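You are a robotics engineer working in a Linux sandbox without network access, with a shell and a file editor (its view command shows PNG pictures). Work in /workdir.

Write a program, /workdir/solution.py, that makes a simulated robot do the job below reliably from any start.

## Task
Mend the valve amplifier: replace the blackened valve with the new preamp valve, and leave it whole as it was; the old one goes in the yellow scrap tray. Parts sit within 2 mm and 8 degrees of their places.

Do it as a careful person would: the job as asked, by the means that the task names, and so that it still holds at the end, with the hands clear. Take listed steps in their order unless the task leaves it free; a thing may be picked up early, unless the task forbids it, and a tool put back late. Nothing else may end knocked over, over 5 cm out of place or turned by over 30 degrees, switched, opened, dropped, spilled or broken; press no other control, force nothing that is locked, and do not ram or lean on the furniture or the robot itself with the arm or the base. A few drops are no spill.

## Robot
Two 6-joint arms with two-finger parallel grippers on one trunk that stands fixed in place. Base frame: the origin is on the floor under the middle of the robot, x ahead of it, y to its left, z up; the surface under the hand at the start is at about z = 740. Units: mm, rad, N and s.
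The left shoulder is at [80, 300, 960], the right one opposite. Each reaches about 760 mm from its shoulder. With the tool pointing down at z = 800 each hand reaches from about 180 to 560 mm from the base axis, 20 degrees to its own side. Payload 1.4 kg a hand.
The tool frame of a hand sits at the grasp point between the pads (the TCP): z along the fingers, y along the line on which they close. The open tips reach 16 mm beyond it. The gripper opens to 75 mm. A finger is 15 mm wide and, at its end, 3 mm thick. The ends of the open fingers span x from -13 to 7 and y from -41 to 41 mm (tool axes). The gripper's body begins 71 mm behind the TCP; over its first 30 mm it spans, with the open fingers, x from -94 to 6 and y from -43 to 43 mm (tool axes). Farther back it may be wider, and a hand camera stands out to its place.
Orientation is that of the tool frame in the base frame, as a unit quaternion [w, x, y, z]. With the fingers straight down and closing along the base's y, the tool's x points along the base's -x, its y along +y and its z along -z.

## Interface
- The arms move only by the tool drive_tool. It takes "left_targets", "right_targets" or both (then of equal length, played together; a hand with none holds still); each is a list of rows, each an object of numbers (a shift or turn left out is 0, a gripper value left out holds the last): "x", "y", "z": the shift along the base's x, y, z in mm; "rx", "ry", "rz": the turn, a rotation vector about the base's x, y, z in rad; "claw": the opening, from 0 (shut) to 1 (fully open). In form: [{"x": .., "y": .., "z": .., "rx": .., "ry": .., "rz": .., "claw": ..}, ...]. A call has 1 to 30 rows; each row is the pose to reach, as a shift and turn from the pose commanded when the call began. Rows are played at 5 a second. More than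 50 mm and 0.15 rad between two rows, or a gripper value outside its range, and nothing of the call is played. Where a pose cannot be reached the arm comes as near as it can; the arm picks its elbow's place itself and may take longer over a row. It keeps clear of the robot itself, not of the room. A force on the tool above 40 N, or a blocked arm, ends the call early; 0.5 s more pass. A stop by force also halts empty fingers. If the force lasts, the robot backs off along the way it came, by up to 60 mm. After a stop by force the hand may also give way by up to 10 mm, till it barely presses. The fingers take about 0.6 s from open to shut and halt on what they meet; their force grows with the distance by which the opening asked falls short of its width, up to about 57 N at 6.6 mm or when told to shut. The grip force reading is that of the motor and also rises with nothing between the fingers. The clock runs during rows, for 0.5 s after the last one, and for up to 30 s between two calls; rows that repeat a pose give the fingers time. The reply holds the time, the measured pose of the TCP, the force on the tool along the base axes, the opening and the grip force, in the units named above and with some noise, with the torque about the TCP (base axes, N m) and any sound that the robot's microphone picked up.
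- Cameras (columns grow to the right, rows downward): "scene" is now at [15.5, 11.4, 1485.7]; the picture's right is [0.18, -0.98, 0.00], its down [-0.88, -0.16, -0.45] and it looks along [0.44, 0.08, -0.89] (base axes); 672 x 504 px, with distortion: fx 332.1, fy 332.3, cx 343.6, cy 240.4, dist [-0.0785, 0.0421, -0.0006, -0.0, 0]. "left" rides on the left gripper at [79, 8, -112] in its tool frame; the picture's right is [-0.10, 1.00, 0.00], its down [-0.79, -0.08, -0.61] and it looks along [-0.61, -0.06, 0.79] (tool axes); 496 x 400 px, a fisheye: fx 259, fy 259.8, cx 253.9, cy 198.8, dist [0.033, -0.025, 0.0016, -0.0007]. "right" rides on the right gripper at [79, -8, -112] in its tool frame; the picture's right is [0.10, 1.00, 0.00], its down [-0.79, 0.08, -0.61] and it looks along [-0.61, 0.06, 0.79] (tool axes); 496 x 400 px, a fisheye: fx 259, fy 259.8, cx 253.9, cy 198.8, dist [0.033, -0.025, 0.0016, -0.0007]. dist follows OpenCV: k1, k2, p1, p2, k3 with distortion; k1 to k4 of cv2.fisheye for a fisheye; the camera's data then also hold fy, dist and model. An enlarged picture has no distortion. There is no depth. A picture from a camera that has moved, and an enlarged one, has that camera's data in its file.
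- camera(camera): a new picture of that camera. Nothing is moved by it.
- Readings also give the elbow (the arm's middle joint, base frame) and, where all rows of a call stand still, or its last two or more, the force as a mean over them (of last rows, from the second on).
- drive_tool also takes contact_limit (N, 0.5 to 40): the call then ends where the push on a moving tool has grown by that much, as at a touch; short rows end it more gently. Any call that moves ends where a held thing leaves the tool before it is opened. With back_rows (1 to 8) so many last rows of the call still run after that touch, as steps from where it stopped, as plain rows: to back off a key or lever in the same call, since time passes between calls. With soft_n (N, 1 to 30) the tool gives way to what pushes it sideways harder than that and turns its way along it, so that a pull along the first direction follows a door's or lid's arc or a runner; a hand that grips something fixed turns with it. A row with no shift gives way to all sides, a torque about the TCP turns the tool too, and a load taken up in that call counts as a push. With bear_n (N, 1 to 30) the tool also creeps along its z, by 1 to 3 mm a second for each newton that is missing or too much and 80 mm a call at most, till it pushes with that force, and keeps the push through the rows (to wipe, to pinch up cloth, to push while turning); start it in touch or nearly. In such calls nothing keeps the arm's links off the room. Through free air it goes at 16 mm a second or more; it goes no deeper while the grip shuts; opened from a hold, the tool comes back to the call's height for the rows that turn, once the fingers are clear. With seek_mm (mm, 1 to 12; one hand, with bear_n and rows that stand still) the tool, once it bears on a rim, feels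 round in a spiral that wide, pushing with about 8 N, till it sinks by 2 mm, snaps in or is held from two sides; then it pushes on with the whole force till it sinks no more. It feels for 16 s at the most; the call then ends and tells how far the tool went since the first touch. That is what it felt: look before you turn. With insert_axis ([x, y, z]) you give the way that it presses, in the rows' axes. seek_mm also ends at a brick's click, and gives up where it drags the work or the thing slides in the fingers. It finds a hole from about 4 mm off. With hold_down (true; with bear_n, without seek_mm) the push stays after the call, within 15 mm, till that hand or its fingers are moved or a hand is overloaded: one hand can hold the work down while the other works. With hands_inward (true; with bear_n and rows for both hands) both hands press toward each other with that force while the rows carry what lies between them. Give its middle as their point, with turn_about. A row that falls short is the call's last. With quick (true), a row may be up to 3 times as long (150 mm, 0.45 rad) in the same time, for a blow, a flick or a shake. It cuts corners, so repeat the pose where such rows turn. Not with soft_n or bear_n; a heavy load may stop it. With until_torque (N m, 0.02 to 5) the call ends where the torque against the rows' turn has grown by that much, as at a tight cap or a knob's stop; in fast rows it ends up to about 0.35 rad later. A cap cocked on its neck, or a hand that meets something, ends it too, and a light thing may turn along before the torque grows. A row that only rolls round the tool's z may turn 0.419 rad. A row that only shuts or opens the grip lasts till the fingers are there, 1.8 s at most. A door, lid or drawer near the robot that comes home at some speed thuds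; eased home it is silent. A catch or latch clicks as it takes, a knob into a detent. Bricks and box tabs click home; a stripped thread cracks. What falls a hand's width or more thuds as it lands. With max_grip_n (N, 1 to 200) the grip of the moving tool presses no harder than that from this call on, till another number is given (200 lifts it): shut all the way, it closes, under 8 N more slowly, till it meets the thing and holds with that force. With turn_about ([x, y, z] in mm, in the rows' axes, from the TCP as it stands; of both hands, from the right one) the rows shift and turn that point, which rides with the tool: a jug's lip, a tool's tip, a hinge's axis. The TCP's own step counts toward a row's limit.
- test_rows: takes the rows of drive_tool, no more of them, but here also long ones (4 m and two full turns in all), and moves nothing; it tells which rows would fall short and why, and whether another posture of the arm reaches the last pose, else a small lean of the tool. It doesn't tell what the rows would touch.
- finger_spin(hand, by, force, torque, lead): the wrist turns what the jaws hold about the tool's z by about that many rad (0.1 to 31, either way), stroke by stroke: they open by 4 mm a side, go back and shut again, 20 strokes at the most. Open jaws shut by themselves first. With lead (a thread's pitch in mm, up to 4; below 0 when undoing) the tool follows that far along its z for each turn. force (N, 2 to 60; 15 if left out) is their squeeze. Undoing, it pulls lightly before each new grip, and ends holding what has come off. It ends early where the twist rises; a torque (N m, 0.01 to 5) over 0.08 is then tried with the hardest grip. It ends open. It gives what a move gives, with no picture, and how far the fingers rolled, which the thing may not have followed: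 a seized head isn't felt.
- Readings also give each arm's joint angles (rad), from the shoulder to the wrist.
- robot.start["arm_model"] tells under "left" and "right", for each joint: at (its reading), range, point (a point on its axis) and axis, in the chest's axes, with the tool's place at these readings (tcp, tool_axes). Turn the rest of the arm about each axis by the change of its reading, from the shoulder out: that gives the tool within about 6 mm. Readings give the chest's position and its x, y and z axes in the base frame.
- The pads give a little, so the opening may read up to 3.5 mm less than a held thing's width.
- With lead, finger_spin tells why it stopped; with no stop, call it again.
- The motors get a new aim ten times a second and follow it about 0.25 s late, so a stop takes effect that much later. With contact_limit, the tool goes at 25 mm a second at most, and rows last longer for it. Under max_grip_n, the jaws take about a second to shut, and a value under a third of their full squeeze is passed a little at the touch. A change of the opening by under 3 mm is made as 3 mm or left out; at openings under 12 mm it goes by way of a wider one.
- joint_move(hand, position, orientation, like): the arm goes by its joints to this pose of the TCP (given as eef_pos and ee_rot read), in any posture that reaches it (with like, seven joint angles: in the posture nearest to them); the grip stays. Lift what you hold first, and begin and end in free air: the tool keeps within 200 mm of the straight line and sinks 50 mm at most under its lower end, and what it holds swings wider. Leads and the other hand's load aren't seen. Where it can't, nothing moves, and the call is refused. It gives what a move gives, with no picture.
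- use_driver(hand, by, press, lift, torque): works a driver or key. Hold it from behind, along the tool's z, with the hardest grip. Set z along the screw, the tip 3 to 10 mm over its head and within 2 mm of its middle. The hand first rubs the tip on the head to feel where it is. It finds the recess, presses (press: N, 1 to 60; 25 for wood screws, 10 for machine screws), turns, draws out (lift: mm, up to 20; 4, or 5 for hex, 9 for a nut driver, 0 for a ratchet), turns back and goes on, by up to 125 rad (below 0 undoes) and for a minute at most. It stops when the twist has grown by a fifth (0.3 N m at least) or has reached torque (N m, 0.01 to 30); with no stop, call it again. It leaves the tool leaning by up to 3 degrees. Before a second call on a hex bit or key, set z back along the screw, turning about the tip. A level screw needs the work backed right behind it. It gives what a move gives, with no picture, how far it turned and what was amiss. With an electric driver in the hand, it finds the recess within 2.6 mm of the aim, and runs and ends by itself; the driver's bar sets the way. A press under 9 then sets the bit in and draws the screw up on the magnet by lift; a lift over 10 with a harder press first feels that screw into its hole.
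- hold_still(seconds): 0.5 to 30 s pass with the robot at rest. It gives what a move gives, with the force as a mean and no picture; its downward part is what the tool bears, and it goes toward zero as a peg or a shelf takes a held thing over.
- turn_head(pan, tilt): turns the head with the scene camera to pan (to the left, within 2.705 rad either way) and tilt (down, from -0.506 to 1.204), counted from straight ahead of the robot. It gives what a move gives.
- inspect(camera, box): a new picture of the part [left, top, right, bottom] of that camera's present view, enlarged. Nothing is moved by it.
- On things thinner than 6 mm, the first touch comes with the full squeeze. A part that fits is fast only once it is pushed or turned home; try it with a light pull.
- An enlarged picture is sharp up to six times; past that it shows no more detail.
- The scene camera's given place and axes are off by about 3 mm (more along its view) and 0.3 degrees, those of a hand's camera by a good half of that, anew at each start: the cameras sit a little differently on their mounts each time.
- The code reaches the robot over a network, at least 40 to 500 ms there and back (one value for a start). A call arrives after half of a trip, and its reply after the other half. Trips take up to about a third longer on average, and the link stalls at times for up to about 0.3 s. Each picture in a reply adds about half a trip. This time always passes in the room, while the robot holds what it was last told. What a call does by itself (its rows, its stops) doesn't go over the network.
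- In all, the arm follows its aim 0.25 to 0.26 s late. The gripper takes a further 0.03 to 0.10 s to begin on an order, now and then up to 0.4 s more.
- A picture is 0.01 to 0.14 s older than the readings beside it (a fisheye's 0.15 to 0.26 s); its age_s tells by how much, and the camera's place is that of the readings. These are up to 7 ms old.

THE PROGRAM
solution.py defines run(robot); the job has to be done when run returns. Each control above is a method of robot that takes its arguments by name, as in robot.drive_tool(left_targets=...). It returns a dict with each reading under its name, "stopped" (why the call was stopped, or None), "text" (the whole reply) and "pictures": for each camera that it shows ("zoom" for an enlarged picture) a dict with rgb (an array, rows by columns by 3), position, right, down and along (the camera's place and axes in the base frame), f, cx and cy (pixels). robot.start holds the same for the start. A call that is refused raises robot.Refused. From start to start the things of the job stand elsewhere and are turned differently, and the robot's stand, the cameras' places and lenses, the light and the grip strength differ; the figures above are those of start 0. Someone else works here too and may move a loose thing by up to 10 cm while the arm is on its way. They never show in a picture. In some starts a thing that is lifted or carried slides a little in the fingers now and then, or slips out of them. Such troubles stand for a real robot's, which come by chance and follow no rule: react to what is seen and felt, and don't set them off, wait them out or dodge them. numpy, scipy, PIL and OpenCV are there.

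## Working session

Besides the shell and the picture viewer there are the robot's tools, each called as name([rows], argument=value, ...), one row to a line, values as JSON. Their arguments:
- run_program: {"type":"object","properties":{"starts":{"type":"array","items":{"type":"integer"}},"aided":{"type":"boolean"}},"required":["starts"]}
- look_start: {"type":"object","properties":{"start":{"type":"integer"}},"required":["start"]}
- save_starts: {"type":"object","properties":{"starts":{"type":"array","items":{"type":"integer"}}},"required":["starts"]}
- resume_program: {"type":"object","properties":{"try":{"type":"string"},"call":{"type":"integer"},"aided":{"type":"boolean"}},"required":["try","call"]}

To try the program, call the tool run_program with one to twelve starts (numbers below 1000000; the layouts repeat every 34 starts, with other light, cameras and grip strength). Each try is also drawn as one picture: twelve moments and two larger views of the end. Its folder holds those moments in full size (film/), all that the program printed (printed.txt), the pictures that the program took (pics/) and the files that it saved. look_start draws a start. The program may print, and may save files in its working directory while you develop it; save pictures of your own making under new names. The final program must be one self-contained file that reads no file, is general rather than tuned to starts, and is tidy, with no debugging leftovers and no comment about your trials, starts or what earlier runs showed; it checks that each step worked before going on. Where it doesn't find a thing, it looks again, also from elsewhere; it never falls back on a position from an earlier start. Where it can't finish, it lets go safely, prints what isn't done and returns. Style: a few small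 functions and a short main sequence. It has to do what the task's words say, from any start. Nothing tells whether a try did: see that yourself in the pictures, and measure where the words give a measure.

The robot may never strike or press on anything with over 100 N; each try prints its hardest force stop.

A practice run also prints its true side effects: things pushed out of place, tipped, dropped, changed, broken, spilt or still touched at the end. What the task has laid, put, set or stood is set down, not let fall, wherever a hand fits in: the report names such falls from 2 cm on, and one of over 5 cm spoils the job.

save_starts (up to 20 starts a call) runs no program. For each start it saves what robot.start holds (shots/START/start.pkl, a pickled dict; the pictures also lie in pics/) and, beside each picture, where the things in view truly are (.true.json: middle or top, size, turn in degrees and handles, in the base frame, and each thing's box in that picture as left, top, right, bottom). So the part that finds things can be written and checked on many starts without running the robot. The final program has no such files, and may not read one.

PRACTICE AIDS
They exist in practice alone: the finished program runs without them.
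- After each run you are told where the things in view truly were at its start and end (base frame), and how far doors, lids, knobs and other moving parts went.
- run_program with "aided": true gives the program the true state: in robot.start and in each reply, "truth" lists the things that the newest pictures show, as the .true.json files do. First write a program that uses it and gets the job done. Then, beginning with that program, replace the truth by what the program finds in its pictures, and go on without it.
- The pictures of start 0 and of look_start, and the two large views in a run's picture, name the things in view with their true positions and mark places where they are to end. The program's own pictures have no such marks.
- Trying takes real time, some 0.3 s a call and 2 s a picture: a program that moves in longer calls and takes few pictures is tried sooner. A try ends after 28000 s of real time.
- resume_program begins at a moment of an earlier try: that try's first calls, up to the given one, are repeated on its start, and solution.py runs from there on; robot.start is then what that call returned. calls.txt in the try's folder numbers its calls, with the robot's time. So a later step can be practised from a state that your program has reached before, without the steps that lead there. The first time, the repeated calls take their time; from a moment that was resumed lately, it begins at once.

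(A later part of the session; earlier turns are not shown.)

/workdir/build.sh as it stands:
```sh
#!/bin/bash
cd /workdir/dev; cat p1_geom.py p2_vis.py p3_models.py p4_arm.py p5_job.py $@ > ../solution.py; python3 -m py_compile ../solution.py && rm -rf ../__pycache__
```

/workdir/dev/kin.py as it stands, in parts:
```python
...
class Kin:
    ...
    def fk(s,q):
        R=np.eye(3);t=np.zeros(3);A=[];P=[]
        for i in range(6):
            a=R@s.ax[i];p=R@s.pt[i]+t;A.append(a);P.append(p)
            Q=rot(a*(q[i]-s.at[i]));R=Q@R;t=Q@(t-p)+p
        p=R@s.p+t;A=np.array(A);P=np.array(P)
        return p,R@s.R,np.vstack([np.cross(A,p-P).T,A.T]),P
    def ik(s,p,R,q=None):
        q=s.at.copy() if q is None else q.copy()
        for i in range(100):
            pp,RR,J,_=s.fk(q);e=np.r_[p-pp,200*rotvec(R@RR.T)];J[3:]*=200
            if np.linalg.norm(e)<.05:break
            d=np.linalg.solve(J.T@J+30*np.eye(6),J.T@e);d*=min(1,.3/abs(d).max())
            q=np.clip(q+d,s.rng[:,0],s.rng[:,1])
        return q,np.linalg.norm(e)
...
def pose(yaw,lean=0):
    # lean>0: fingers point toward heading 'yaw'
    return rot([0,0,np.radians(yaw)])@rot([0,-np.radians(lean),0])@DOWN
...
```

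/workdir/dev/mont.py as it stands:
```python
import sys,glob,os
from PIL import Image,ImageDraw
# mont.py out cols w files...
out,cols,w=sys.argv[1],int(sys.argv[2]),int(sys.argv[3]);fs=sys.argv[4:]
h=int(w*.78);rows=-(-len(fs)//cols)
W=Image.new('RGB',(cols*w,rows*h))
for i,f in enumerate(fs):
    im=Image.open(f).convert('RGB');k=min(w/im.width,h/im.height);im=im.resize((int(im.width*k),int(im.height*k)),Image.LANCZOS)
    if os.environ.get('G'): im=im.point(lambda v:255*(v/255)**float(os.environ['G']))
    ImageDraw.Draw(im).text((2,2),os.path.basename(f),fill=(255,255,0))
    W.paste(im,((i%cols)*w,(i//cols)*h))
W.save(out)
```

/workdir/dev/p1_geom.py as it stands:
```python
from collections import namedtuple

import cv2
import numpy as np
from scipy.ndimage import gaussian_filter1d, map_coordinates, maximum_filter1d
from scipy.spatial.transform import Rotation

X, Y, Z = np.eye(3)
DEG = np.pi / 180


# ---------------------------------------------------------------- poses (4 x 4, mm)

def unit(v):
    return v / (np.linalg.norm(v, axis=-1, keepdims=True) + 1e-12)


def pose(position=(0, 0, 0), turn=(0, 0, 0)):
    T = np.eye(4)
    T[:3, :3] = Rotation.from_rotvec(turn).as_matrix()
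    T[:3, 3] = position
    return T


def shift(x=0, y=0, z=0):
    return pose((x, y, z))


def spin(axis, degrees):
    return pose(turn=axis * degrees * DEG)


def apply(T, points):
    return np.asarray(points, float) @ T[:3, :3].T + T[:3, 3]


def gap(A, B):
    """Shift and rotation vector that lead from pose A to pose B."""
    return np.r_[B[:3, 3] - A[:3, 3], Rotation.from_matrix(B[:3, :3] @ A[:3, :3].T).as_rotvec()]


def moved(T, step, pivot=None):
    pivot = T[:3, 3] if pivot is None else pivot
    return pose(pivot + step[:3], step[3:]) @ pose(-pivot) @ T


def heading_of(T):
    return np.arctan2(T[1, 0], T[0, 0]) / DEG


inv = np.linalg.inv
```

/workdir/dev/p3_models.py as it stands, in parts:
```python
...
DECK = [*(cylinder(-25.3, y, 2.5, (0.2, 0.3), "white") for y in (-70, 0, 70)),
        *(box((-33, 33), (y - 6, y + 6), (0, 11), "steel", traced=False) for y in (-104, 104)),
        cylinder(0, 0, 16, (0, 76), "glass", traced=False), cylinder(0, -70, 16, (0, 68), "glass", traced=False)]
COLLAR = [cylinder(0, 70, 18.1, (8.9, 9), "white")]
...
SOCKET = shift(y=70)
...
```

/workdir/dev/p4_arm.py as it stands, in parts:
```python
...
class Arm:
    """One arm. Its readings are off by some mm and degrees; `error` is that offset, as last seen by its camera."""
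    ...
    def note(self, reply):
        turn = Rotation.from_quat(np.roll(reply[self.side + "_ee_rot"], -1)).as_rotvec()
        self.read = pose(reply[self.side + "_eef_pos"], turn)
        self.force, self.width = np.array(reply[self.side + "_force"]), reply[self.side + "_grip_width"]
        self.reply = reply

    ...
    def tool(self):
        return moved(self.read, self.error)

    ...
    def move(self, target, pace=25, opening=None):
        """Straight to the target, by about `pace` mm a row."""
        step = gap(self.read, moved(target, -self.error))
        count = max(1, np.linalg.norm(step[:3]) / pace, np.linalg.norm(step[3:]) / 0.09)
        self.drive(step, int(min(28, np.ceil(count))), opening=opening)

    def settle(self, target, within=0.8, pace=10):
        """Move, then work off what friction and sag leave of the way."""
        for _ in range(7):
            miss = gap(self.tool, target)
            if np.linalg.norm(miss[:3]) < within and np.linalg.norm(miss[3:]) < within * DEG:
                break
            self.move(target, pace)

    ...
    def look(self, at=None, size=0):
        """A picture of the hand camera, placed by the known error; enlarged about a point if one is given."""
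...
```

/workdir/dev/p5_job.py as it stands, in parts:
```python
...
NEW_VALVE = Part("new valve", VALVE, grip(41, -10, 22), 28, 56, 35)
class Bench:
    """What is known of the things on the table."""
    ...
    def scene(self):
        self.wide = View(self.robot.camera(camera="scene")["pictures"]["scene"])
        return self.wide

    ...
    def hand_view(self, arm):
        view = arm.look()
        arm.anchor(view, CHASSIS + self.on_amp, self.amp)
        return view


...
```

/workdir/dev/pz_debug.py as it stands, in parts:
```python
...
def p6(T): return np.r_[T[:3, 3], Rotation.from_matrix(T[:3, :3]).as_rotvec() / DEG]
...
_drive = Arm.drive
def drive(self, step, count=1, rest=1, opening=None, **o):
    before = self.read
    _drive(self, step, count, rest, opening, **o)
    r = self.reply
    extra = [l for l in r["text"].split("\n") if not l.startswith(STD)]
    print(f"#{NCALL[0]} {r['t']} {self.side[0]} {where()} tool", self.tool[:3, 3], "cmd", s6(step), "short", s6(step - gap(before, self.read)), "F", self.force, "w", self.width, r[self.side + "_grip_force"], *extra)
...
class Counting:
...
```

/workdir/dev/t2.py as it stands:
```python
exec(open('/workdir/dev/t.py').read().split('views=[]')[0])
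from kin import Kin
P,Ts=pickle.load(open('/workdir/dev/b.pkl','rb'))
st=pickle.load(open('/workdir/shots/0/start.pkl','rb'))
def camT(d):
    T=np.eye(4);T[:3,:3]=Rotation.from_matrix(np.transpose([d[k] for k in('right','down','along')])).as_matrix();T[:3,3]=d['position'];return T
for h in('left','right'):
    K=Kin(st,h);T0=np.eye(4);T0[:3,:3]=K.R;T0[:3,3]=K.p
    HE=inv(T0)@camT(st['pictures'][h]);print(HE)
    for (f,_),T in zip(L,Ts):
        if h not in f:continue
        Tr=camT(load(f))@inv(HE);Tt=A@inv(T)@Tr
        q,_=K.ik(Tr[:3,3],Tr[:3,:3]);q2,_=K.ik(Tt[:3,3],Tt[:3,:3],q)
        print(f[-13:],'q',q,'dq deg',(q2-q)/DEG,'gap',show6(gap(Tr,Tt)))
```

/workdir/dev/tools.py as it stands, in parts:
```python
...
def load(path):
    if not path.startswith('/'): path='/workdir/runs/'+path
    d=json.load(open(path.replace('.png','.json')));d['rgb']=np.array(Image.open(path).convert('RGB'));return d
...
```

View /workdir/pics/a.png

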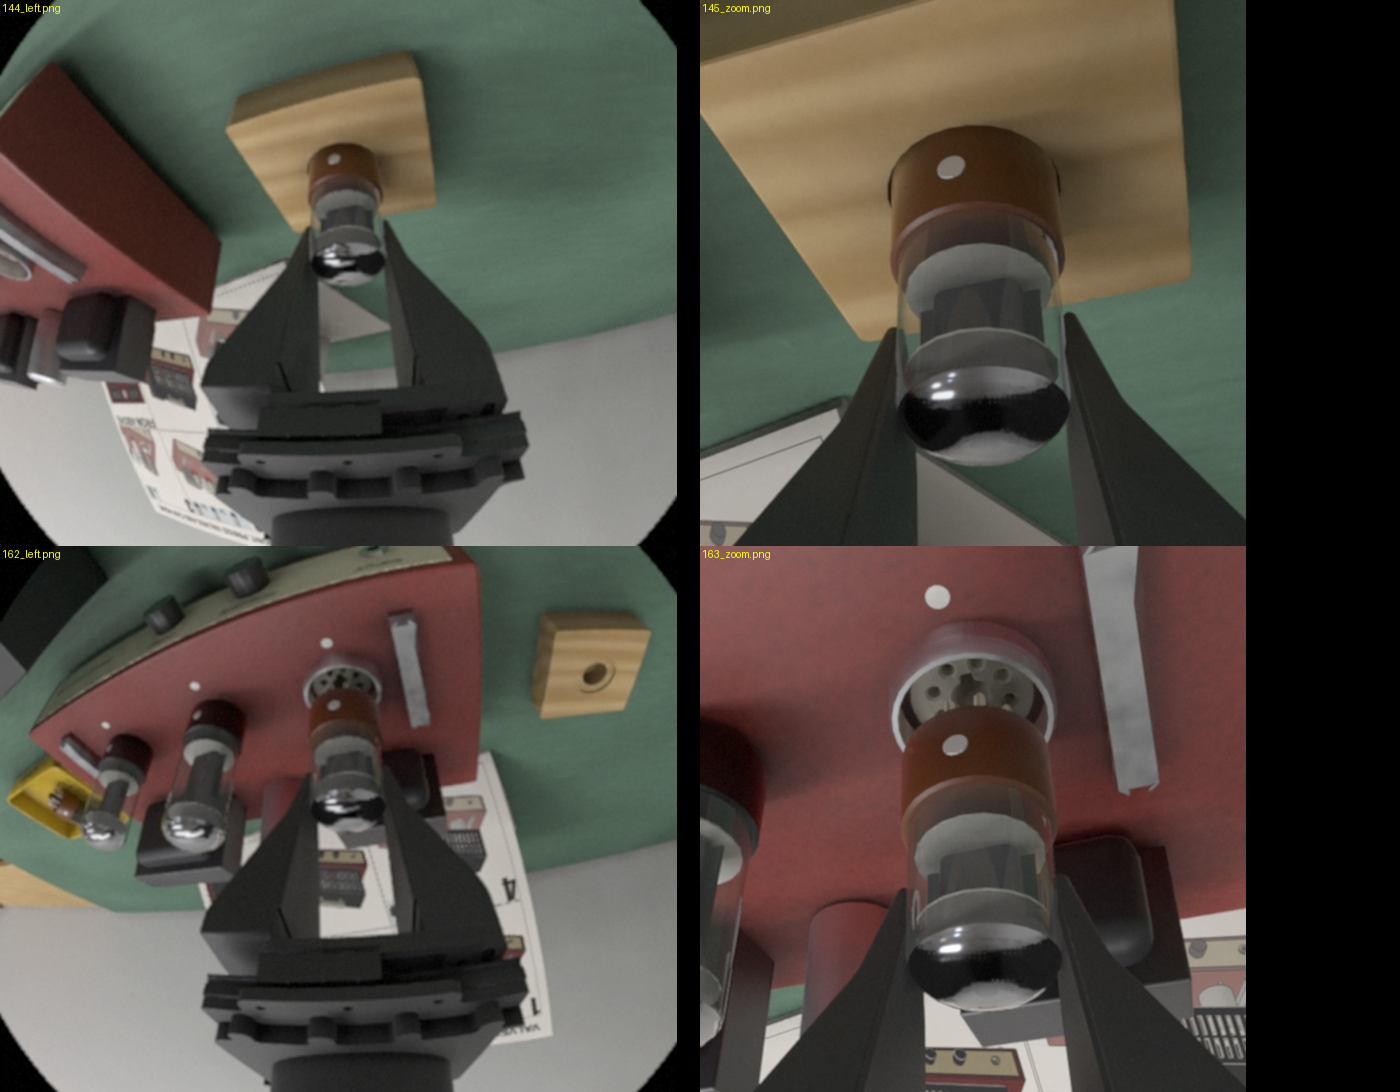

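```bash
cd /workdir && cat > dev/clear.py <<'E'
import sys;sys.path.insert(0,'dev')
from kin import *
st=pickle.load(open('shots/0/start.pkl','rb'));K=Kin(st,'right')
print(K.rng)
def pts():
    P=[]
    for (cx,cy,r,h) in ((0,-70,16,76),(0,-140,16,68)):
        for z in np.arange(20,h+.1,2):
            rr=r if z<h-10 else r*np.sqrt(max(0,1-((z-h+10)/10.01)**2))
            for a in np.arange(0,6.28,.2):P.append((cx+rr*np.cos(a),cy+rr*np.sin(a),z))
    return np.array(P)
P=pts()
def clear(hd,lean,h=45,op=42):
    R=pose(hd,lean);L=(P-[0,0,h])@R
    x,y,z=L.T
    hw=op/2+3+(16-np.clip(z,-63,16))*.26
    d1=np.sqrt(np.maximum(x-7,0)**2+np.maximum(abs(y)-hw,0)**2+np.maximum(z-16,0)**2)
    d2=np.linalg.norm(L-[79,-8,-112],axis=1)-30
    return min(d1.min(),d2.min())
amps=[(x,y) for x in(377,427,477) for y in(-20,30,80,130)]
def marg(p,R):
    q,e=K.ik(np.array(p,float),R)
    return min((q-K.rng[:,0]).min(),(K.rng[:,1]-q).min()) if e<.5 else -1
print(amps)
for hd in(0,10,20,25,30,40,50,60,70):
  for lean in(25,35,45,55,65):
    c=clear(hd,lean)
    m=[min(marg((x+8,y+78,z),pose(hd,lean)) for z in(847,915)) for x,y in amps]
    if c>3 and max(m)>0: print(hd,lean,f'{c:4.0f}',' '.join(f'{v:.2f}' if v>0 else ' -- ' for v in m))
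E
python3 dev/clear.py; python3 - <<'E'
import json,glob
s=set()
for i in range(20):
    t=json.load(open(glob.glob(f'/workdir/shots/{i}/pics/*scene.true.json')[0]))
    t=t if isinstance(t,list) else t['things']
    print(i,[(x['centre'][:2]) for x in t if x['name']=='valve cage'],end='; ')
E
```

```text
[[-2.58309  3.01942]
 [-1.53589  2.05949]
 [ 0.03491  3.05433]
 [-1.53589  1.53589]
 [ 0.03491  3.10669]
 [-2.05949  2.05949]]
[(377, -20), (377, 30), (377, 80), (377, 130), (427, -20), (427, 30), (427, 80), (427, 130), (477, -20), (477, 30), (477, 80), (477, 130)]
0 25   21 0.52 0.30  --   --  0.41  --   --   --   --   --   --   -- 
0 35   21 0.74 0.57  --   --  0.70 0.48  --   --  0.59  --   --   -- 
0 45   22 0.91 0.80 0.58  --  0.95 0.79 0.34  --  0.92 0.70  --   -- 
0 55   22 0.76 0.72 0.70  --  0.82 0.78 0.75  --  0.87 0.83 0.53  -- 
0 65   23 0.61 0.58 0.55 0.53 0.69 0.64 0.61 0.58 0.76 0.71 0.67  -- 
10 25   18 0.60 0.42  --   --  0.50  --   --   --   --   --   --   -- 
10 35   18 0.86 0.72 0.48  --  0.81 0.64  --   --  0.72  --   --   -- 
10 45   18 1.01 0.98 0.82  --  1.07 0.97 0.76  --  1.06 0.90  --   -- 
10 55   19 0.89 0.85 0.81 0.79 0.96 0.91 0.87 0.58 1.02 0.97 0.87  -- 
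10 65   19 0.77 0.72 0.69 0.66 0.86 0.80 0.76 0.72 0.93 0.88 0.83 0.72
20 25   15 0.67 0.50  --   --  0.57 0.21  --   --  0.30  --   --   -- 
20 35   13 0.95 0.83 0.64  --  0.90 0.75  --   --  0.81 0.55  --   -- 
20 45   13 1.14 1.09 0.99 0.70 1.20 1.10 0.93  --  1.16 1.02 0.58  -- 
20 55   13 1.01 0.99 0.95 0.92 1.12 1.06 1.02 0.88 1.18 1.13 1.05 0.49
20 65   13 0.86 0.90 0.85 0.82 0.96 0.98 0.93 0.89 1.01 1.06 1.01 0.96
25 25   14 0.69 0.54  --   --  0.59 0.31  --   --  0.35  --   --   -- 
25 35   11 0.98 0.87 0.70  --  0.93 0.80 0.44  --  0.84 0.62  --   -- 
25 45   10 1.15 1.16 1.05 0.80 1.25 1.14 0.99 0.34 1.19 1.07 0.68  -- 
25 55    9 0.97 1.07 1.03 0.99 1.12 1.14 1.10 0.97 1.27 1.21 1.11 0.64
25 65   10 0.83 0.99 0.94 0.91 0.92 1.03 1.03 0.98 0.98 1.09 1.10 1.01
30 25   13 0.71 0.57  --   --  0.61 0.36  --   --  0.38  --   --   -- 
30 35    9 1.01 0.91 0.75  --  0.95 0.83 0.54  --  0.86 0.66  --   -- 
30 45    6 1.13 1.22 1.10 0.88 1.28 1.18 1.04 0.53 1.21 1.10 0.74  -- 
30 55    6 0.95 1.15 1.11 1.07 1.10 1.23 1.18 1.03 1.28 1.29 1.15 0.73
30 65    6 0.80 0.95 1.04 1.00 0.88 0.99 1.11 1.07 0.95 1.06 1.18 1.04
40 25   15 0.74 0.60  --   --  0.63 0.41  --   --  0.40  --   --   -- 
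40 35    8 1.05 0.96 0.81  --  0.98 0.87 0.64  --  0.87 0.71  --   -- 
50 25   18 0.74 0.62 0.21  --  0.63 0.42  --   --  0.38  --   --   -- 
50 35   11 1.05 0.97 0.85 0.40 0.98 0.88 0.67  --  0.86 0.70  --   -- 
50 45    3 1.09 1.29 1.21 1.04 1.28 1.23 1.13 0.74 1.21 1.13 0.83  -- 
60 25   24 0.73 0.61  --   --  0.60 0.39  --   --  0.31  --   --   -- 
60 35   16 1.03 0.96 0.85 0.43 0.94 0.85 0.65  --  0.81 0.64  --   -- 
60 45    8 1.11 1.29 1.21 1.05 1.26 1.21 1.11 0.73 1.16 1.08 0.78  -- 
70 25   27 0.69 0.58  --   --  0.55 0.31  --   --   --   --   --   -- 
70 35    9 0.99 0.92 0.81 0.32 0.88 0.79 0.56  --  0.72 0.50  --   -- 
0 [[427.0, 30.0]]; 1 [[377.0, 80.0]]; 2 [[477.0, 30.0]]; 3 [[377.0, 30.0]]; 4 [[477.0, 80.0]]; 5 [[427.0, 80.0]]; 6 [[377.0, -20.0]]; 7 [[427.0, 80.0]]; 8 [[377.0, 30.0]]; 9 [[427.0, -20.0]]; 10 [[427.0, 30.0]]; 11 [[477.0, 80.0]]; 12 [[377.0, 30.0]]; 13 [[377.0, 80.0]]; 14 [[427.0, 30.0]]; 15 [[377.0, 130.0]]; 16 [[377.0, 80.0]]; 17 [[427.0, 30.0]]; 18 [[377.0, 30.0]]; 19 [[427.0, 80.0]]; 
```

```bash
cd /workdir && cat > dev/t1.py <<'E'
def restore(robot):
    bench = Bench.__new__(Bench); bench.robot = robot
    S = STATE
    for side in ("left", "right"):
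        a = Arm.__new__(Arm); a.robot, a.side = robot, side
        a.error, a.doubt, a.gain, a.part, a.held = np.array(S[1]), np.array([3,3,3,1,1,1.]), np.array(S[3]), None, None
        a.note(robot.hold_still(seconds=0.5)); setattr(bench, side, a)
    bench.amp, bench.on_amp = np.array(S[0]), DECK + COLLAR
    bench.left.part, bench.left.held = NEW_VALVE, np.array(S[2])
    return bench
def run(robot):
    robot = Counting(robot)
    bench = restore(robot); left = bench.left
    goal = bench.amp @ SOCKET @ inv(left.held)
    print("goal", p6(goal))
    for z in (19, 16, 13, 10, 7, 4, 1, -2):
        step = gap(left.tool, shift(z=z) @ goal); step[2] = -3
        left.drive(step * [.5, .5, 1, .5, .5, .5], 2, rest=2)
        bench.hand_view(left)
    for i in range(4):
        left.drive(np.r_[0, 0, -3, 0, 0, 0], 2, rest=2)
        bench.hand_view(left)
    left.look(apply(left.tool @ left.held, (0, 0, 20)), 100)
E
(echo "STATE = $(grep '^STATE' runs/007_start0/printed.txt | cut -c7-)"; cat dev/t1.py) > dev/t_tmp.py; ./build.sh pz_debug.py t_tmp.py
```

```text
(no output)
```

resume_program(try="007_start0", call=134, aided=true)

```text
start 0: the program ran to its end; ended at 270 s after 27 calls; force stops 0; side effects: va preamp is still touched; picture: runs/008_start0/film.png
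truly, at the start (base frame, mm): valve cage middle [427.0, 30.0, 861.0], turned -90.0 degrees; preamp valve middle [483.0, 269.0, 784.0], turned -90.0 degrees; power valve middle [427.0, 30.0, 833.0], turned -90.0 degrees; rectifier valve middle [427.0, -40.0, 829.0], turned -90.0 degrees; shield can middle [427.0, 100.0, 835.0], turned -90.0 degrees; yellow scrap tray top [492.0, -245.0, 744.0], turned -86.0 degrees; valve stand middle [483.0, 269.0, 752.0], turned -90.0 degrees; yellow scrap tray middle [492.0, -245.0, 755.0], turned -86.0 degrees; valve amplifier middle [450.0, 30.0, 800.0], turned -90.0 degrees; leaflet middle [729.0, 22.0, 873.0], turned -74.0 degrees
truly, at the end (base frame, mm): valve cage middle [303.0, -130.0, 799.0], turned -90.0 degrees; preamp valve middle [427.0, 100.0, 824.0], turned -90.0 degrees; power valve middle [427.0, 30.0, 834.0], turned -87.0 degrees; rectifier valve middle [427.0, -40.0, 829.0], turned -90.0 degrees; shield can middle [303.0, 142.0, 773.0], turned -95.0 degrees; blackened valve middle [506.0, -244.0, 760.0], turned -81.0 degrees; yellow scrap tray top [492.0, -245.0, 744.0], turned -86.0 degrees; valve amplifier middle [450.0, 30.0, 800.0], turned -90.0 degrees; valve stand middle [483.0, 270.0, 752.0], turned -90.0 degrees; leaflet middle [729.0, 22.0, 873.0], turned -74.0 degrees; yellow scrap tray middle [492.0, -245.0, 755.0], turned -86.0 degrees
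0 0; preamp valve [428.0, 100.0, 825.0] -90.0 1; shield can [303.0, 142.0, 773.0] -95.0 0; blackened valve [506.0, -244.0, 760.0] -81.0 93; valve stand [483.0, 270.0, 752.0] -90.0 0
   fit8 anchor<hand_view pose [431.   30.7 801.8   0.    0.    0.2] d [ 0.2  0.9 -0.7  0.   0.   0.1] share 0.78 n 276
#19 261.1 l  tool [434.  100.4 849.1] cmd [ 0.  0. -3.  0.  0.  0.] short [-0.1 -0.3 -1.8 -0.1  0.  -0. ] F [-4.2  2.3 21.4] w 27.7 33.4
      truth valve cage [303.0, -130.0, 799.0] -90.0 0; preamp valve [428.0, 100.0, 825.0] -90.0 1; shield can [303.0, 142.0, 773.0] -95.0 0; blackened valve [506.0, -244.0, 760.0] -81.0 93; valve stand [483.0, 270.0, 752.0] -90.0 0
   fit9 anchor<hand_view pose [430.9  30.2 801.6   0.    0.1   0.1] d [ 0.2  0.5 -1.   0.   0.1  0. ] share 0.79 n 281
#21 263.6 l  tool [432.9  99.9 848.8] cmd [ 0.  0. -3.  0.  0.  0.] short [ 0.9  0.  -1.8  0.   0.   0. ] F [-6.7  2.3 25.9] w 27.7 33.5 heard: snap
      truth valve cage [303.0, -130.0, 799.0] -90.0 0; preamp valve [427.0, 100.0, 824.0] -90.0 0; shield can [303.0, 142.0, 773.0] -95.0 0; blackened valve [506.0, -244.0, 760.0] -81.0 93; valve stand [483.0, 270.0, 752.0] -90.0 0
   fit10 anchor<hand_view pose [430.6  29.4 802.    0.    0.1   0.1] d [-0.1 -0.3 -0.5  0.   0.1  0. ] share 0.77 n 276
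#23 265.9 l  tool [432.3 100.2 847.2] cmd [ 0.  0. -3.  0.  0.  0.] short [ 0.6  0.  -0.9 -0.3 -0.1  0.1] F [-6.2  2.2 29.2] w 27.7 32.6
      truth valve cage [303.0, -130.0, 799.0] -90.0 0; preamp valve [427.0, 100.0, 824.0] -90.0 0; shield can [303.0, 142.0, 773.0] -95.0 0; blackened valve [506.0, -244.0, 760.0] -81.0 93; valve stand [483.0, 270.0, 752.0] -90.0 0
   fit11 anchor<hand_view pose [429.6  30.  800.3   0.1   0.3   0. ] d [-1.1  0.2 -2.3  0.1  0.3 -0.1] share 0.78 n 282
#25 268.3 l  tool [433.  100.8 846.6] cmd [ 0.  0. -3.  0.  0.  0.] short [ 0.2 -0.6 -0.3 -0.1 -0.1 -0.1] F [-9.1  3.2 29.1] w 27.7 32.7
      truth valve cage [303.0, -130.0, 799.0] -90.0 0; preamp valve [427.0, 100.0, 824.0] -90.0 0; shield can [303.0, 142.0, 773.0] -95.0 0; blackened valve [506.0, -244.0, 760.0] -81.0 93; valve stand [483.0, 270.0, 752.0] -90.0 0
   fit12 anchor<hand_view pose [430.3  30.3 799.8   0.1   0.3   0.2] d [-0.4  0.6 -2.7  0.1  0.3  0.1] share 0.78 n 279
      truth valve cage [303.0, -130.0, 799.0] -90.0 0; preamp valve [427.0, 100.0, 824.0] -90.0 0; shield can [303.0, 142.0, 773.0] -95.0 0; blackened valve [506.0, -244.0, 760.0] -81.0 93; valve stand [483.0, 270.0, 752.0] -90.0 0
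```

```bash
cd /workdir && sed -E 's/truth.*preamp valve ([^;]*);.*/truth \1/' runs/008_start0/printed.txt | cut -c1-190; P=runs/008_start0/pics; ls $P | grep png | tr '\n' ' '; G=0.8 python3 dev/mont.py pics/a.png 2 600 $(ls $P/*.png | tail -n 2)
```

```text
goal [434.9  99.9 846.6  13.7 156.1  -3.1]
#3 241.7 l  tool [432.4 102.1 865.3] cmd [ 0.1 -0.3 -3.  -0.  -0.1  0. ] short [ 2.4 -1.8 -0.1 -0.3 -0.5 -0. ] F [ 0.2 -0.3  0.9] w 27.7 33.4
      truth [426.0, 102.0, 840.0] -90.0 1
   fit1 anchor<hand_view pose [431.1  29.5 802.3   0.1  -0.1   0.1] d [ 0.4 -0.2 -0.2  0.1 -0.1  0. ] share 0.85 n 289
#5 244.2 l  tool [434.  100.7 863.6] cmd [ 1.4 -1.2 -3.  -0.1 -0.3  0. ] short [-0.5  0.5 -1.1  0.1 -0.   0. ] F [-1.7  0.4  0.9] w 27.7 33.1
      truth [428.0, 101.0, 838.0] -90.0 1
   fit2 anchor<hand_view pose [430.5  29.6 802.4  -0.   -0.    0. ] d [-0.2 -0.1 -0.1 -0.  -0.  -0.1] share 0.85 n 283
#7 246.6 l  tool [433.9 100.6 859.3] cmd [ 0.4 -0.4 -3.  -0.  -0.2 -0. ] short [ 0.7 -0.3  1.5  0.  -0.2 -0.1] F [-0.1 -0.2  0.9] w 27.7 32.8
      truth [428.0, 100.0, 834.0] -90.0 1
   fit3 anchor<hand_view pose [430.8  29.9 802.6   0.    0.    0.1] d [0.1 0.2 0.  0.  0.  0. ] share 0.85 n 287
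#9 249.1 l  tool [434.3 101.2 856.8] cmd [ 0.6 -0.3 -3.   0.  -0.2 -0. ] short [ 0.1 -1.  -0.6  0.1 -0.3 -0.1] F [-0.3 -0.4  2.2] w 27.7 33.0
      truth [428.0, 100.0, 832.0] -90.0 1
   fit4 anchor<hand_view pose [431.   30.3 802.2   0.1  -0.    0.2] d [ 0.3  0.5 -0.4  0.1 -0.   0. ] share 0.81 n 276
#11 251.6 l  tool [432.9  99.2 853.2] cmd [ 0.4 -0.4 -3.   0.1 -0.3 -0.1] short [1.6 1.1 0.9 0.1 0.  0.2] F [-0.7  0.4  1.3] w 27.7 33.0
      truth [428.0, 100.0, 828.0] -90.0 1
   fit5 anchor<hand_view pose [429.6  28.3 802.9  -0.    0.   -0.1] d [-1.1 -1.4  0.3 -0.   0.  -0.2] share 0.82 n 280
#13 254.0 l  tool [433.5  99.8 850.2] cmd [ 0.6 -0.4 -3.   0.1 -0.1 -0.1] short [ 0.8  0.4 -0.3  0.  -0.2  0.1] F [-0.3 -0.6  3.1] w 27.7 33.5
      truth [428.0, 100.0, 825.0] -90.0 1
   fit6 anchor<hand_view pose [430.3  29.3 802.4   0.   -0.    0.1] d [-0.4 -0.5 -0.1  0.  -0.  -0. ] share 0.80 n 276
#15 256.3 l  tool [434.1 100.9 849.6] cmd [ 0.5 -0.2 -3.   0.1 -0.2 -0. ] short [ 0.3 -0.7 -2.3 -0.1  0.2 -0.1] F [-0.4  0.4 12.5] w 27.7 32.9
      truth [428.0, 100.0, 825.0] -90.0 1
   fit7 anchor<hand_view pose [431.3  30.4 801.8   0.    0.2   0.3] d [ 0.6  0.7 -0.8  0.   0.2  0.2] share 0.79 n 282
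#17 258.7 l  tool [434.  101.  849.6] cmd [ 0.7 -0.1 -3.  -0.   0.1  0. ] short [ 0.3 -0.9 -2.2 -0.1  0.1 -0.1] F [-4.5  1.4 16.4] w 27.7 33.2
      truth [428.0, 100.0, 825.0] -90.0 1
   fit8 anchor<hand_view pose [431.   30.7 801.8   0.    0.    0.2] d [ 0.2  0.9 -0.7  0.   0.   0.1] share 0.78 n 276
#19 261.1 l  tool [434.  100.4 849.1] cmd [ 0.  0. -3.  0.  0.  0.] short [-0.1 -0.3 -1.8 -0.1  0.  -0. ] F [-4.2  2.3 21.4] w 27.7 33.4
      truth [428.0, 100.0, 825.0] -90.0 1
   fit9 anchor<hand_view pose [430.9  30.2 801.6   0.    0.1   0.1] d [ 0.2  0.5 -1.   0.   0.1  0. ] share 0.79 n 281
#21 263.6 l  tool [432.9  99.9 848.8] cmd [ 0.  0. -3.  0.  0.  0.] short [ 0.9  0.  -1.8  0.   0.   0. ] F [-6.7  2.3 25.9] w 27.7 33.5 heard: snap
      truth [427.0, 100.0, 824.0] -90.0 0
   fit10 anchor<hand_view pose [430.6  29.4 802.    0.    0.1   0.1] d [-0.1 -0.3 -0.5  0.   0.1  0. ] share 0.77 n 276
#23 265.9 l  tool [432.3 100.2 847.2] cmd [ 0.  0. -3.  0.  0.  0.] short [ 0.6  0.  -0.9 -0.3 -0.1  0.1] F [-6.2  2.2 29.2] w 27.7 32.6
      truth [427.0, 100.0, 824.0] -90.0 0
   fit11 anchor<hand_view pose [429.6  30.  800.3   0.1   0.3   0. ] d [-1.1  0.2 -2.3  0.1  0.3 -0.1] share 0.78 n 282
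#25 268.3 l  tool [433.  100.8 846.6] cmd [ 0.  0. -3.  0.  0.  0.] short [ 0.2 -0.6 -0.3 -0.1 -0.1 -0.1] F [-9.1  3.2 29.1] w 27.7 32.7
      truth [427.0, 100.0, 824.0] -90.0 0
   fit12 anchor<hand_view pose [430.3  30.3 799.8   0.1   0.3   0.2] d [-0.4  0.6 -2.7  0.1  0.3  0.1] share 0.78 n 279
      truth [427.0, 100.0, 824.0] -90.0 0
165_zoom.png 169_left.png 171_left.png 174_left.png 176_left.png 178_left.png 180_left.png 182_left.png 185_left.png 187_left.png 189_left.png 191_left.png 193_left.png 194_zoom.png 
```

View /workdir/pics/a.png

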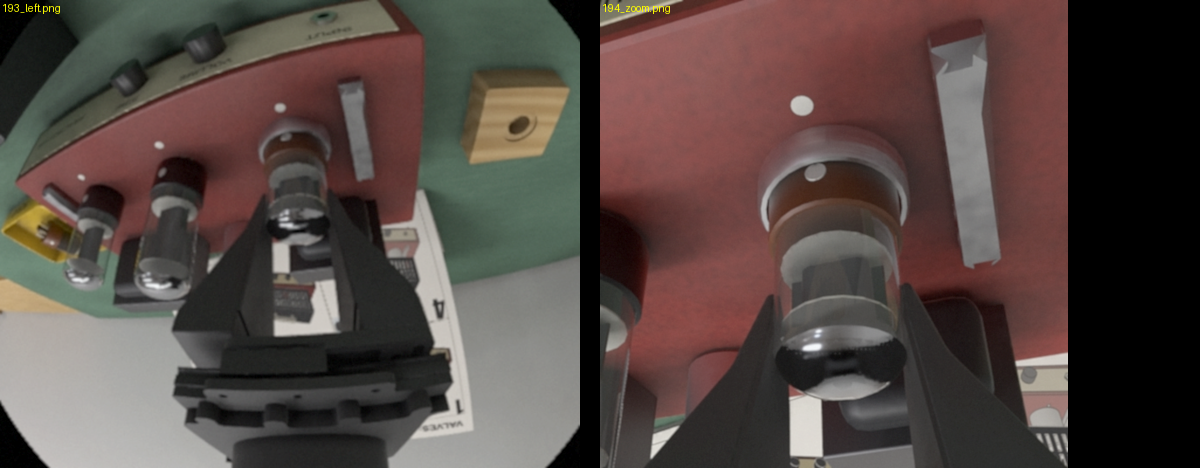

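```bash
cd /workdir && python3 - <<'E'
s=open('dev/t1.py').read()
s=s[:s.index('def run')]+'''def run(robot):
    robot = Counting(robot)
    bench = restore(robot); left = bench.left
    left.held = left.held @ shift(z=-3)
    for dx, dy, yaw in ((3,0,0),(-3,0,0),(0,3,0),(0,-3,0),(5,0,0),(0,-5,0),(0,0,7),(0,0,-14),(0,0,25)):
        print("TRIAL", dx, dy, yaw)
        goal = bench.amp @ SOCKET @ shift(dx, dy) @ spin(Z, yaw) @ inv(left.held)
        left.move(shift(z=22) @ left.tool if left.tool[2, 3] < goal[2, 3] + 10 else left.tool, 6)
        left.settle(shift(z=21) @ goal, 1.2)
        bench.hand_view(left)
        for z in range(8):
            step = gap(left.tool, goal); step[2] = -4
            left.drive(step * [.3, .3, 1, .3, .3, .3], 2, rest=1)
            if left.force[2] > 8: break
        bench.hand_view(left)
        left.move(shift(z=20) @ left.tool, 6)
    print(left.reply.keys())
'''
open('dev/t1.py','w').write(s)
E
(echo "STATE = $(grep '^STATE' runs/007_start0/printed.txt | cut -c7-)"; cat dev/t1.py) > dev/t_tmp.py; ./build.sh pz_debug.py t_tmp.py
```

```text
(no output)
```

resume_program(try="007_start0", call=134, aided=true)

```text
start 0: the program ran to its end; ended at 383 s after 105 calls; force stops 0; side effects: va preamp is still touched; picture: runs/009_start0/film.png
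truly, at the start (base frame, mm): valve cage middle [427.0, 30.0, 861.0], turned -90.0 degrees; preamp valve middle [483.0, 269.0, 784.0], turned -90.0 degrees; power valve middle [427.0, 30.0, 833.0], turned -90.0 degrees; rectifier valve middle [427.0, -40.0, 829.0], turned -90.0 degrees; shield can middle [427.0, 100.0, 835.0], turned -90.0 degrees; yellow scrap tray top [492.0, -245.0, 744.0], turned -86.0 degrees; valve stand middle [483.0, 269.0, 752.0], turned -90.0 degrees; yellow scrap tray middle [492.0, -245.0, 755.0], turned -86.0 degrees; valve amplifier middle [450.0, 30.0, 800.0], turned -90.0 degrees; leaflet middle [729.0, 22.0, 873.0], turned -74.0 degrees
truly, at the end (base frame, mm): valve cage middle [303.0, -130.0, 799.0], turned -90.0 degrees; preamp valve middle [428.0, 101.0, 851.0], turned -65.0 degrees; power valve middle [427.0, 30.0, 834.0], turned -87.0 degrees; rectifier valve middle [427.0, -40.0, 829.0], turned -90.0 degrees; shield can middle [303.0, 142.0, 773.0], turned -95.0 degrees; blackened valve middle [506.0, -244.0, 760.0], turned -81.0 degrees; yellow scrap tray top [492.0, -245.0, 744.0], turned -86.0 degrees; valve amplifier middle [450.0, 30.0, 800.0], turned -90.0 degrees; valve stand middle [483.0, 270.0, 752.0], turned -90.0 degrees; leaflet middle [729.0, 22.0, 873.0], turned -74.0 degrees; yellow scrap tray middle [492.0, -245.0, 755.0], turned -86.0 degrees
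44.0, 760.0] -81.0 93; valve stand [483.0, 270.0, 752.0] -90.0 0
   fit16 anchor<hand_view pose [430.2  30.3 799.9   0.1   0.3   0.2] d [-0.6  0.6 -2.7  0.1  0.3  0.1] share 0.84 n 253
#96 369.2 l move tool [436.5  96.9 875.5] cmd [ 0.  0. 20. -0. -0.  0.] short [-0.3 -0.4  8.  -0.  -0.1  0. ] F [ 0.4 -0.6 -3. ] w 27.7 33.0
TRIAL 0 0 25
#97 370.6 l move tool [437.   96.9 876.1] cmd [ 0.  0.  0.  0.  0. -0.] short [-0.5  0.  -0.6  0.   0.  -0. ] F [ 0.4  0.3 -2.1] w 27.7 33.6
#98 373.4 l move<settle tool [434.8 100.8 872.5] cmd [-2.5  4.9 -5.5 -2.   2.2 39.2] short [-0.3  1.  -1.9  0.4  0.1  0.7] F [-4.1  2.5 -1.4] w 27.7 33.7
#99 374.7 l move<settle tool [434.7 101.1 871.3] cmd [-0.3  1.  -1.9  0.4  0.3  0.7] short [-0.2  0.7 -0.7  0.2 -0.1  0.2] F [-3.8  1.9 -0.2] w 27.7 33.6
      truth valve cage [303.0, -130.0, 799.0] -90.0 0; preamp valve [428.0, 101.0, 846.0] -65.0 2; shield can [303.0, 142.0, 773.0] -95.0 0; blackened valve [506.0, -244.0, 760.0] -81.0 93; valve stand [483.0, 270.0, 752.0] -90.0 0
   fit17 anchor<hand_view pose [430.9  27.8 803.    0.   -0.3  -0. ] d [ 0.2 -1.9  0.4  0.  -0.3 -0.1] share 0.85 n 275
#101 376.8 l  tool [432.4 103.7 867. ] cmd [-0.1 -0.4 -4.   0.1 -0.1  0. ] short [ 2.2 -1.1 -0.2 -0.5 -0.4 -0.1] F [ 0.6 -1.3  0.6] w 27.7 33.0
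#102 378.3 l  tool [432.6 104.  865. ] cmd [ 0.6 -0.6 -4.  -0.1 -0.2 -0. ] short [ 0.4 -0.9 -2.  -0.1 -0.1 -0.3] F [0.  0.1 0.7] w 27.7 33.2
#103 379.9 l  tool [432.6 104.2 862.1] cmd [ 0.6 -0.7 -4.  -0.1 -0.2 -0.1] short [ 0.6 -0.9 -1.1 -0.2 -0.3 -0.1] F [-1.4  0.2  9.3] w 27.7 33.5
      truth valve cage [303.0, -130.0, 799.0] -90.0 0; preamp valve [426.0, 103.0, 838.0] -65.0 2; shield can [303.0, 142.0, 773.0] -95.0 0; blackened valve [506.0, -244.0, 760.0] -81.0 93; valve stand [483.0, 270.0, 752.0] -90.0 0
   fit18 anchor<hand_view pose [430.8  29.6 801.5   0.1  -0.    0.1] d [ 0.1 -0.2 -1.1  0.1 -0.  -0. ] share 0.80 n 254
#105 382.6 l move tool [434.7 102.7 877.6] cmd [ 0.  0. 20.  0.  0.  0.] short [-2.2  1.8  5.4  0.1  0.2  0.1] F [ 2.9 -1.7  0.2] w 27.7 33.2
dict_keys(['stopped', 'text', 't', 'left_eef_pos', 'left_ee_rot', 'left_force', 'left_ft_torque', 'left_grip_width', 'left_grip_force', 'left_joint angles', 'left_elbow', 'right_eef_pos', 'right_ee_rot', 'right_force', 'right_ft_torque', 'right_grip_width', 'right_grip_force', 'right_joint angles', 'right_elbow', "left joints allow a turn about the tool's z of", 'chest position', 'chest axes', 'head pan, tilt', 'truth', 'pictures'])
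```

```bash
cd /workdir && sed -E 's/truth.*preamp valve ([^;]*);.*/truth \1/' runs/009_start0/printed.txt | grep -v -e fit -e ' move' | sed -E 's/cmd.*F /F /; s/^#[0-9]+ [0-9.]+ l +tool//; s/ w .* [0-9.]+//' | tr -d '\n' | sed 's/TRIAL/\nTRIAL/g; s/   */ /g'
```

```text
TRIAL 3 0 0 truth [431.0, 99.0, 845.0] -90.0 1 [436.1 99.9 867.7] F [-0.9 -0.1 1.4] [436.2 101.9 863.3] F [-0.1 -0.7 1.5] [437.8 100.8 862.1] F [ 0. -0.3 12.5] truth [433.0, 101.0, 838.0] -90.0 0
TRIAL -3 0 0 truth [426.0, 100.0, 843.0] -90.0 0 [432.9 99.8 867.5] F [-0.1 -0.3 0.1] [431.9 99.8 864.5] F [0.5 0.3 1.9] [431.8 99.9 859.7] F [-2.9 2.1 -0.9] [432.2 99.6 857. ] F [-0.1 0.4 1.7] [431.7 99.8 853.6] F [0.1 0.4 1.6] [431.9 100.3 849.1] F [-0.2 0. 3.8] [431.9 100. 848. ] F [-3.2 1.2 9.6] truth [427.0, 100.0, 825.0] -90.0 0
TRIAL 0 3 0 truth [428.0, 102.0, 845.0] -90.0 1 [431.9 103.3 865.6] F [ 1.5 -0.9 1.6] [434.3 102.4 864.2] F [-0.2 1. 1.2] [433.7 103.2 861.9] F [-1. 1.4 7.5] [433.5 103.2 861. ] F [-0.4 -0.2 15.4] truth [428.0, 103.0, 838.0] -90.0 1
TRIAL 0 -3 0 truth [429.0, 98.0, 844.0] -90.0 1 [434.3 98.4 865.7] F [-2.4 1. 0.2] [434.6 99.2 862.1] F [0.1 1.4 2.4] [433.8 99. 858. ] F [0.2 1.3 1.7] [433.5 99.1 851.9] F [0.6 0.2 1.1] [433.6 99.1 849.9] F [-4.7 3.2 3.4] [433.4 98.8 848.5] F [-6.2 4.3 11.9] truth [428.0, 99.0, 825.0] -90.0 1
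TRIAL 5 0 0 truth [432.0, 96.0, 843.0] -90.0 1 [436.5 99.1 864.2] F [-0.8 0.1 1.6] [436.7 99.6 861.6] F [-2.1 0.1 3.7] [435.3 100.2 856.4] F [-1.5 -0.9 1.6] [435.3 100.3 850.8] F [-3.4 0.6 0.4] [435.6 100.5 849.2] F [-1.8 0.4 6.4] [435.2 100.7 847.7] F [-6.3 1.9 15. ] truth [428.0, 100.0, 825.0] -91.0 2
TRIAL 0 -5 0 truth [429.0, 96.0, 843.0] -90.0 1 [434.2 97.3 864.8] F [-1.3 0.5 1.2] [434.7 96.7 862.5] F [-3.4 3.2 4.6] [436.2 94.4 862. ] F [-0.6 -0.3 13.9] truth [431.0, 94.0, 838.0] -90.0 1
TRIAL 0 0 7 truth [428.0, 100.0, 844.0] -83.0 2 [431.8 101.8 867. ] F [ 1.8 -0.6 1. ] [433.4 101.8 863.9] F [ 0.3 -0.1 2.1] [433.7 100.8 860. ] F [0.1 0.3 1.5] [433.9 100.7 857.4] F [-1.9 1.8 8.8] truth [428.0, 100.0, 834.0] -83.0 1
TRIAL 0 0 -14 truth [428.0, 98.0, 842.0] -104.0 1 [434.5 98.5 866.1] F [ 2.3 -2.1 0. ] [435.1 98.4 864.3] F [1. 0.2 1.1] [435.7 98.2 861.9] F [ 1.3 -0.7 7.9] [435.8 96.9 860.9] F [-1.8 2.3 11.8] truth [431.0, 97.0, 838.0] -105.0 1
TRIAL 0 0 25 truth [428.0, 101.0, 846.0] -65.0 2 [432.4 103.7 867. ] F [ 0.6 -1.3 0.6] [432.6 104. 865. ] F [0. 0.1 0.7] [432.6 104.2 862.1] F [-1.4 0.2 9.3] truth [426.0, 103.0, 838.0] -65.0 2dict_keys(['stopped', 'text', 't', 'left_eef_pos', 'left_ee_rot', 'left_force', 'left_ft_torque', 'left_grip_width', 'left_grip_force', 'left_joint angles', 'left_elbow', 'right_eef_pos', 'right_ee_rot', 'right_force', 'right_ft_torque', 'right_grip_width', 'right_grip_force', 'right_joint angles', 'right_elbow', "left joints allow a turn about the tool's z of", 'chest position', 'chest axes', 'head pan, tilt', 'truth', 'pictures'])
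```

```bash
cd /workdir && python3 - <<'E'
import sys;sys.path.insert(0,'dev')
from kin import *
st=pickle.load(open('shots/0/start.pkl','rb'));K=Kin(st,'left')
q,e=K.ik(np.array([431,89,925.]),pose(-10,22));J=K.fk(q)[2];print(q,e);print(J.round(2))
s=open('dev/t1.py').read()
s=s[:s.index('def run')]+'J=np.array(%r)\n'%J.tolist()+'''def run(robot):
    robot = Counting(robot)
    bench = restore(robot); left = bench.left
    left.move(shift(z=50) @ left.tool, 10)
    T0 = left.read; c = np.zeros(6)
    size = np.array([.001,.001,.001,.002,.002,.002])
    for sgn, n in ((1, 14), (-1, 28), (1, 28), (0, 3)):
        for i in range(n):
            c += sgn * size
            _drive(left, J @ (sgn * size), 1, 1)
            print("Q", *(1000*c).round(1), *(1000*np.linalg.solve(J, gap(T0, left.read))).round(1), *left.force, *left.reply["left_ft_torque"])
'''
open('dev/t2.py','w').write(s)
E
(echo "STATE = $(grep '^STATE' runs/007_start0/printed.txt | cut -c7-)"; cat dev/t2.py) > dev/t_tmp.py; ./build.sh pz_debug.py t_tmp.py; python3 -c "import matplotlib; print(matplotlib.__version__)"
```

```text
[0.53498518 0.43292649 1.51625743 0.8309346  1.7033241  0.33633462] 0.0012770205044402108
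[[-2.1110e+02 -3.0110e+01 -2.3626e+02 -2.0639e+02  8.2700e+01 -7.6800e+00]
 [-3.7110e+02  1.7850e+01  1.4006e+02  1.2235e+02  1.4479e+02 -4.3300e+01]
 [-0.0000e+00 -4.0687e+02 -2.9615e+02 -4.6250e+01  7.1200e+00 -2.0000e-02]
 [ 0.0000e+00  5.1000e-01  5.1000e-01  5.1000e-01  8.0000e-01 -3.7000e-01]
 [ 0.0000e+00  8.6000e-01  8.6000e-01  8.6000e-01 -4.8000e-01  7.0000e-02]
 [-1.0000e+00  0.0000e+00 -0.0000e+00  0.0000e+00  3.5000e-01  9.3000e-01]]Traceback (most recent call last):
  File "<string>", line 1, in <module>
    import matplotlib; print(matplotlib.__version__)
    ^^^^^^^^^^^^^^^^^
ModuleNotFoundError: No module named 'matplotlib'
```

resume_program(try="007_start0", call=134)

```text
start 0: the program ran to its end; ended at 340 s after 76 calls; force stops 0; side effects: va preamp is still touched; picture: runs/010_start0/film.png
truly, at the start (base frame, mm): valve cage middle [427.0, 30.0, 861.0], turned -90.0 degrees; preamp valve middle [483.0, 269.0, 784.0], turned -90.0 degrees; power valve middle [427.0, 30.0, 833.0], turned -90.0 degrees; rectifier valve middle [427.0, -40.0, 829.0], turned -90.0 degrees; shield can middle [427.0, 100.0, 835.0], turned -90.0 degrees; yellow scrap tray top [492.0, -245.0, 744.0], turned -86.0 degrees; valve stand middle [483.0, 269.0, 752.0], turned -90.0 degrees; yellow scrap tray middle [492.0, -245.0, 755.0], turned -86.0 degrees; valve amplifier middle [450.0, 30.0, 800.0], turned -90.0 degrees; leaflet middle [729.0, 22.0, 873.0], turned -74.0 degrees
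truly, at the end (base frame, mm): valve cage middle [303.0, -130.0, 799.0], turned -90.0 degrees; preamp valve middle [419.0, 105.0, 883.0], turned -89.0 degrees; power valve middle [427.0, 30.0, 834.0], turned -87.0 degrees; rectifier valve middle [427.0, -40.0, 829.0], turned -90.0 degrees; shield can middle [303.0, 142.0, 773.0], turned -95.0 degrees; blackened valve middle [506.0, -244.0, 760.0], turned -81.0 degrees; yellow scrap tray top [492.0, -245.0, 744.0], turned -86.0 degrees; valve amplifier middle [450.0, 30.0, 800.0], turned -90.0 degrees; valve stand middle [483.0, 270.0, 752.0], turned -90.0 degrees; leaflet middle [729.0, 22.0, 873.0], turned -74.0 degrees; yellow scrap tray middle [492.0, -245.0, 755.0], turned -86.0 degrees
0 -18.1 -24.4 -11.8 -0.8 -0.2 -2.0 0.0 0.0 0.03
Q -9.0 -9.0 -9.0 -18.0 -18.0 -18.0 -12.0 -21.6 1.2 -18.1 -24.3 -11.5 2.3 -0.8 -1.1 -0.02 0.02 0.0
Q -8.0 -8.0 -8.0 -16.0 -16.0 -16.0 -10.6 -19.8 8.5 -17.8 -23.9 -11.4 1.1 -1.3 -0.5 0.03 0.0 -0.03
Q -7.0 -7.0 -7.0 -14.0 -14.0 -14.0 -10.4 -22.7 9.1 -22.2 -23.1 -12.0 0.9 -0.7 1.1 -0.01 0.01 -0.03
Q -6.0 -6.0 -6.0 -12.0 -12.0 -12.0 -8.7 -20.9 4.6 -21.0 -16.9 -9.3 -1.2 1.2 0.8 -0.05 -0.01 -0.02
Q -5.0 -5.0 -5.0 -10.0 -10.0 -10.0 -6.3 -18.7 5.3 -16.8 -15.6 -10.6 1.6 -0.3 0.5 -0.01 -0.02 -0.04
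Q -4.0 -4.0 -4.0 -8.0 -8.0 -8.0 -6.1 -15.9 0.3 -9.7 -15.2 -8.0 -4.6 3.0 -2.1 -0.02 -0.05 -0.05
Q -3.0 -3.0 -3.0 -6.0 -6.0 -6.0 -7.5 -16.8 1.3 -9.9 -15.7 -9.3 0.4 -0.1 0.7 -0.08 -0.03 -0.06
Q -2.0 -2.0 -2.0 -4.0 -4.0 -4.0 -7.0 -17.2 3.9 -10.4 -16.6 -10.5 -1.1 0.7 1.1 -0.05 -0.03 0.0
Q -1.0 -1.0 -1.0 -2.0 -2.0 -2.0 -4.0 -15.0 2.3 -7.7 -9.1 -0.4 -0.5 0.4 0.8 -0.05 -0.03 -0.05
Q 0.0 0.0 0.0 0.0 0.0 0.0 0.8 -14.5 7.2 -3.5 -3.4 0.4 -3.6 3.8 -1.5 -0.04 -0.05 -0.06
Q 1.0 1.0 1.0 2.0 2.0 2.0 2.0 -13.1 5.5 -0.6 -2.3 -0.4 -0.3 0.8 0.6 0.0 -0.03 -0.04
Q 2.0 2.0 2.0 4.0 4.0 4.0 1.7 -11.4 5.7 3.5 0.2 5.5 -4.1 3.0 -1.4 -0.04 -0.05 -0.06
Q 3.0 3.0 3.0 6.0 6.0 6.0 2.7 -11.8 6.6 3.1 0.6 6.4 -0.6 1.0 0.9 -0.01 0.01 -0.01
Q 4.0 4.0 4.0 8.0 8.0 8.0 2.8 -7.6 6.5 3.9 0.6 7.0 -2.9 2.6 -0.5 -0.05 -0.06 -0.04
Q 5.0 5.0 5.0 10.0 10.0 10.0 2.5 -5.3 6.2 9.5 2.1 11.3 -2.8 3.0 -1.5 -0.05 0.0 -0.04
Q 6.0 6.0 6.0 12.0 12.0 12.0 3.2 -5.5 10.4 9.1 5.0 11.8 0.0 -0.5 0.6 -0.02 -0.01 -0.02
Q 7.0 7.0 7.0 14.0 14.0 14.0 4.8 -4.9 12.0 11.4 10.2 13.0 0.9 -0.5 -0.4 -0.02 0.0 -0.08
Q 8.0 8.0 8.0 16.0 16.0 16.0 6.7 -0.6 7.4 16.2 10.6 13.1 -2.1 2.3 -0.8 -0.03 -0.03 -0.04
Q 9.0 9.0 9.0 18.0 18.0 18.0 6.8 -1.9 10.1 13.8 8.6 11.4 0.1 0.6 0.6 -0.03 0.01 -0.09
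Q 10.0 10.0 10.0 20.0 20.0 20.0 7.8 2.6 8.1 17.3 11.6 18.5 -3.8 2.9 -0.3 -0.03 -0.03 -0.03
Q 11.0 11.0 11.0 22.0 22.0 22.0 7.8 2.7 11.5 18.8 11.9 21.0 1.7 -0.2 0.8 -0.01 0.04 -0.04
Q 12.0 12.0 12.0 24.0 24.0 24.0 10.3 3.6 10.8 20.5 16.1 21.0 1.6 -0.2 0.6 -0.04 0.0 -0.02
Q 13.0 13.0 13.0 26.0 26.0 26.0 11.6 5.0 11.0 24.6 19.3 28.3 -2.4 1.7 -0.5 -0.04 -0.03 -0.06
Q 14.0 14.0 14.0 28.0 28.0 28.0 10.4 5.9 12.1 25.1 19.9 27.3 0.7 -0.2 0.1 -0.03 -0.02 -0.04
Q 14.0 14.0 14.0 28.0 28.0 28.0 10.3 5.7 12.7 25.1 19.7 27.3 1.2 -1.0 -0.5 -0.04 -0.03 -0.03
Q 14.0 14.0 14.0 28.0 28.0 28.0 11.2 5.7 13.0 24.8 20.0 28.1 1.0 -0.5 1.2 -0.01 -0.02 -0.04
Q 14.0 14.0 14.0 28.0 28.0 28.0 11.1 5.2 14.1 24.2 20.0 28.1 1.5 0.0 0.5 -0.04 0.0 -0.02
```

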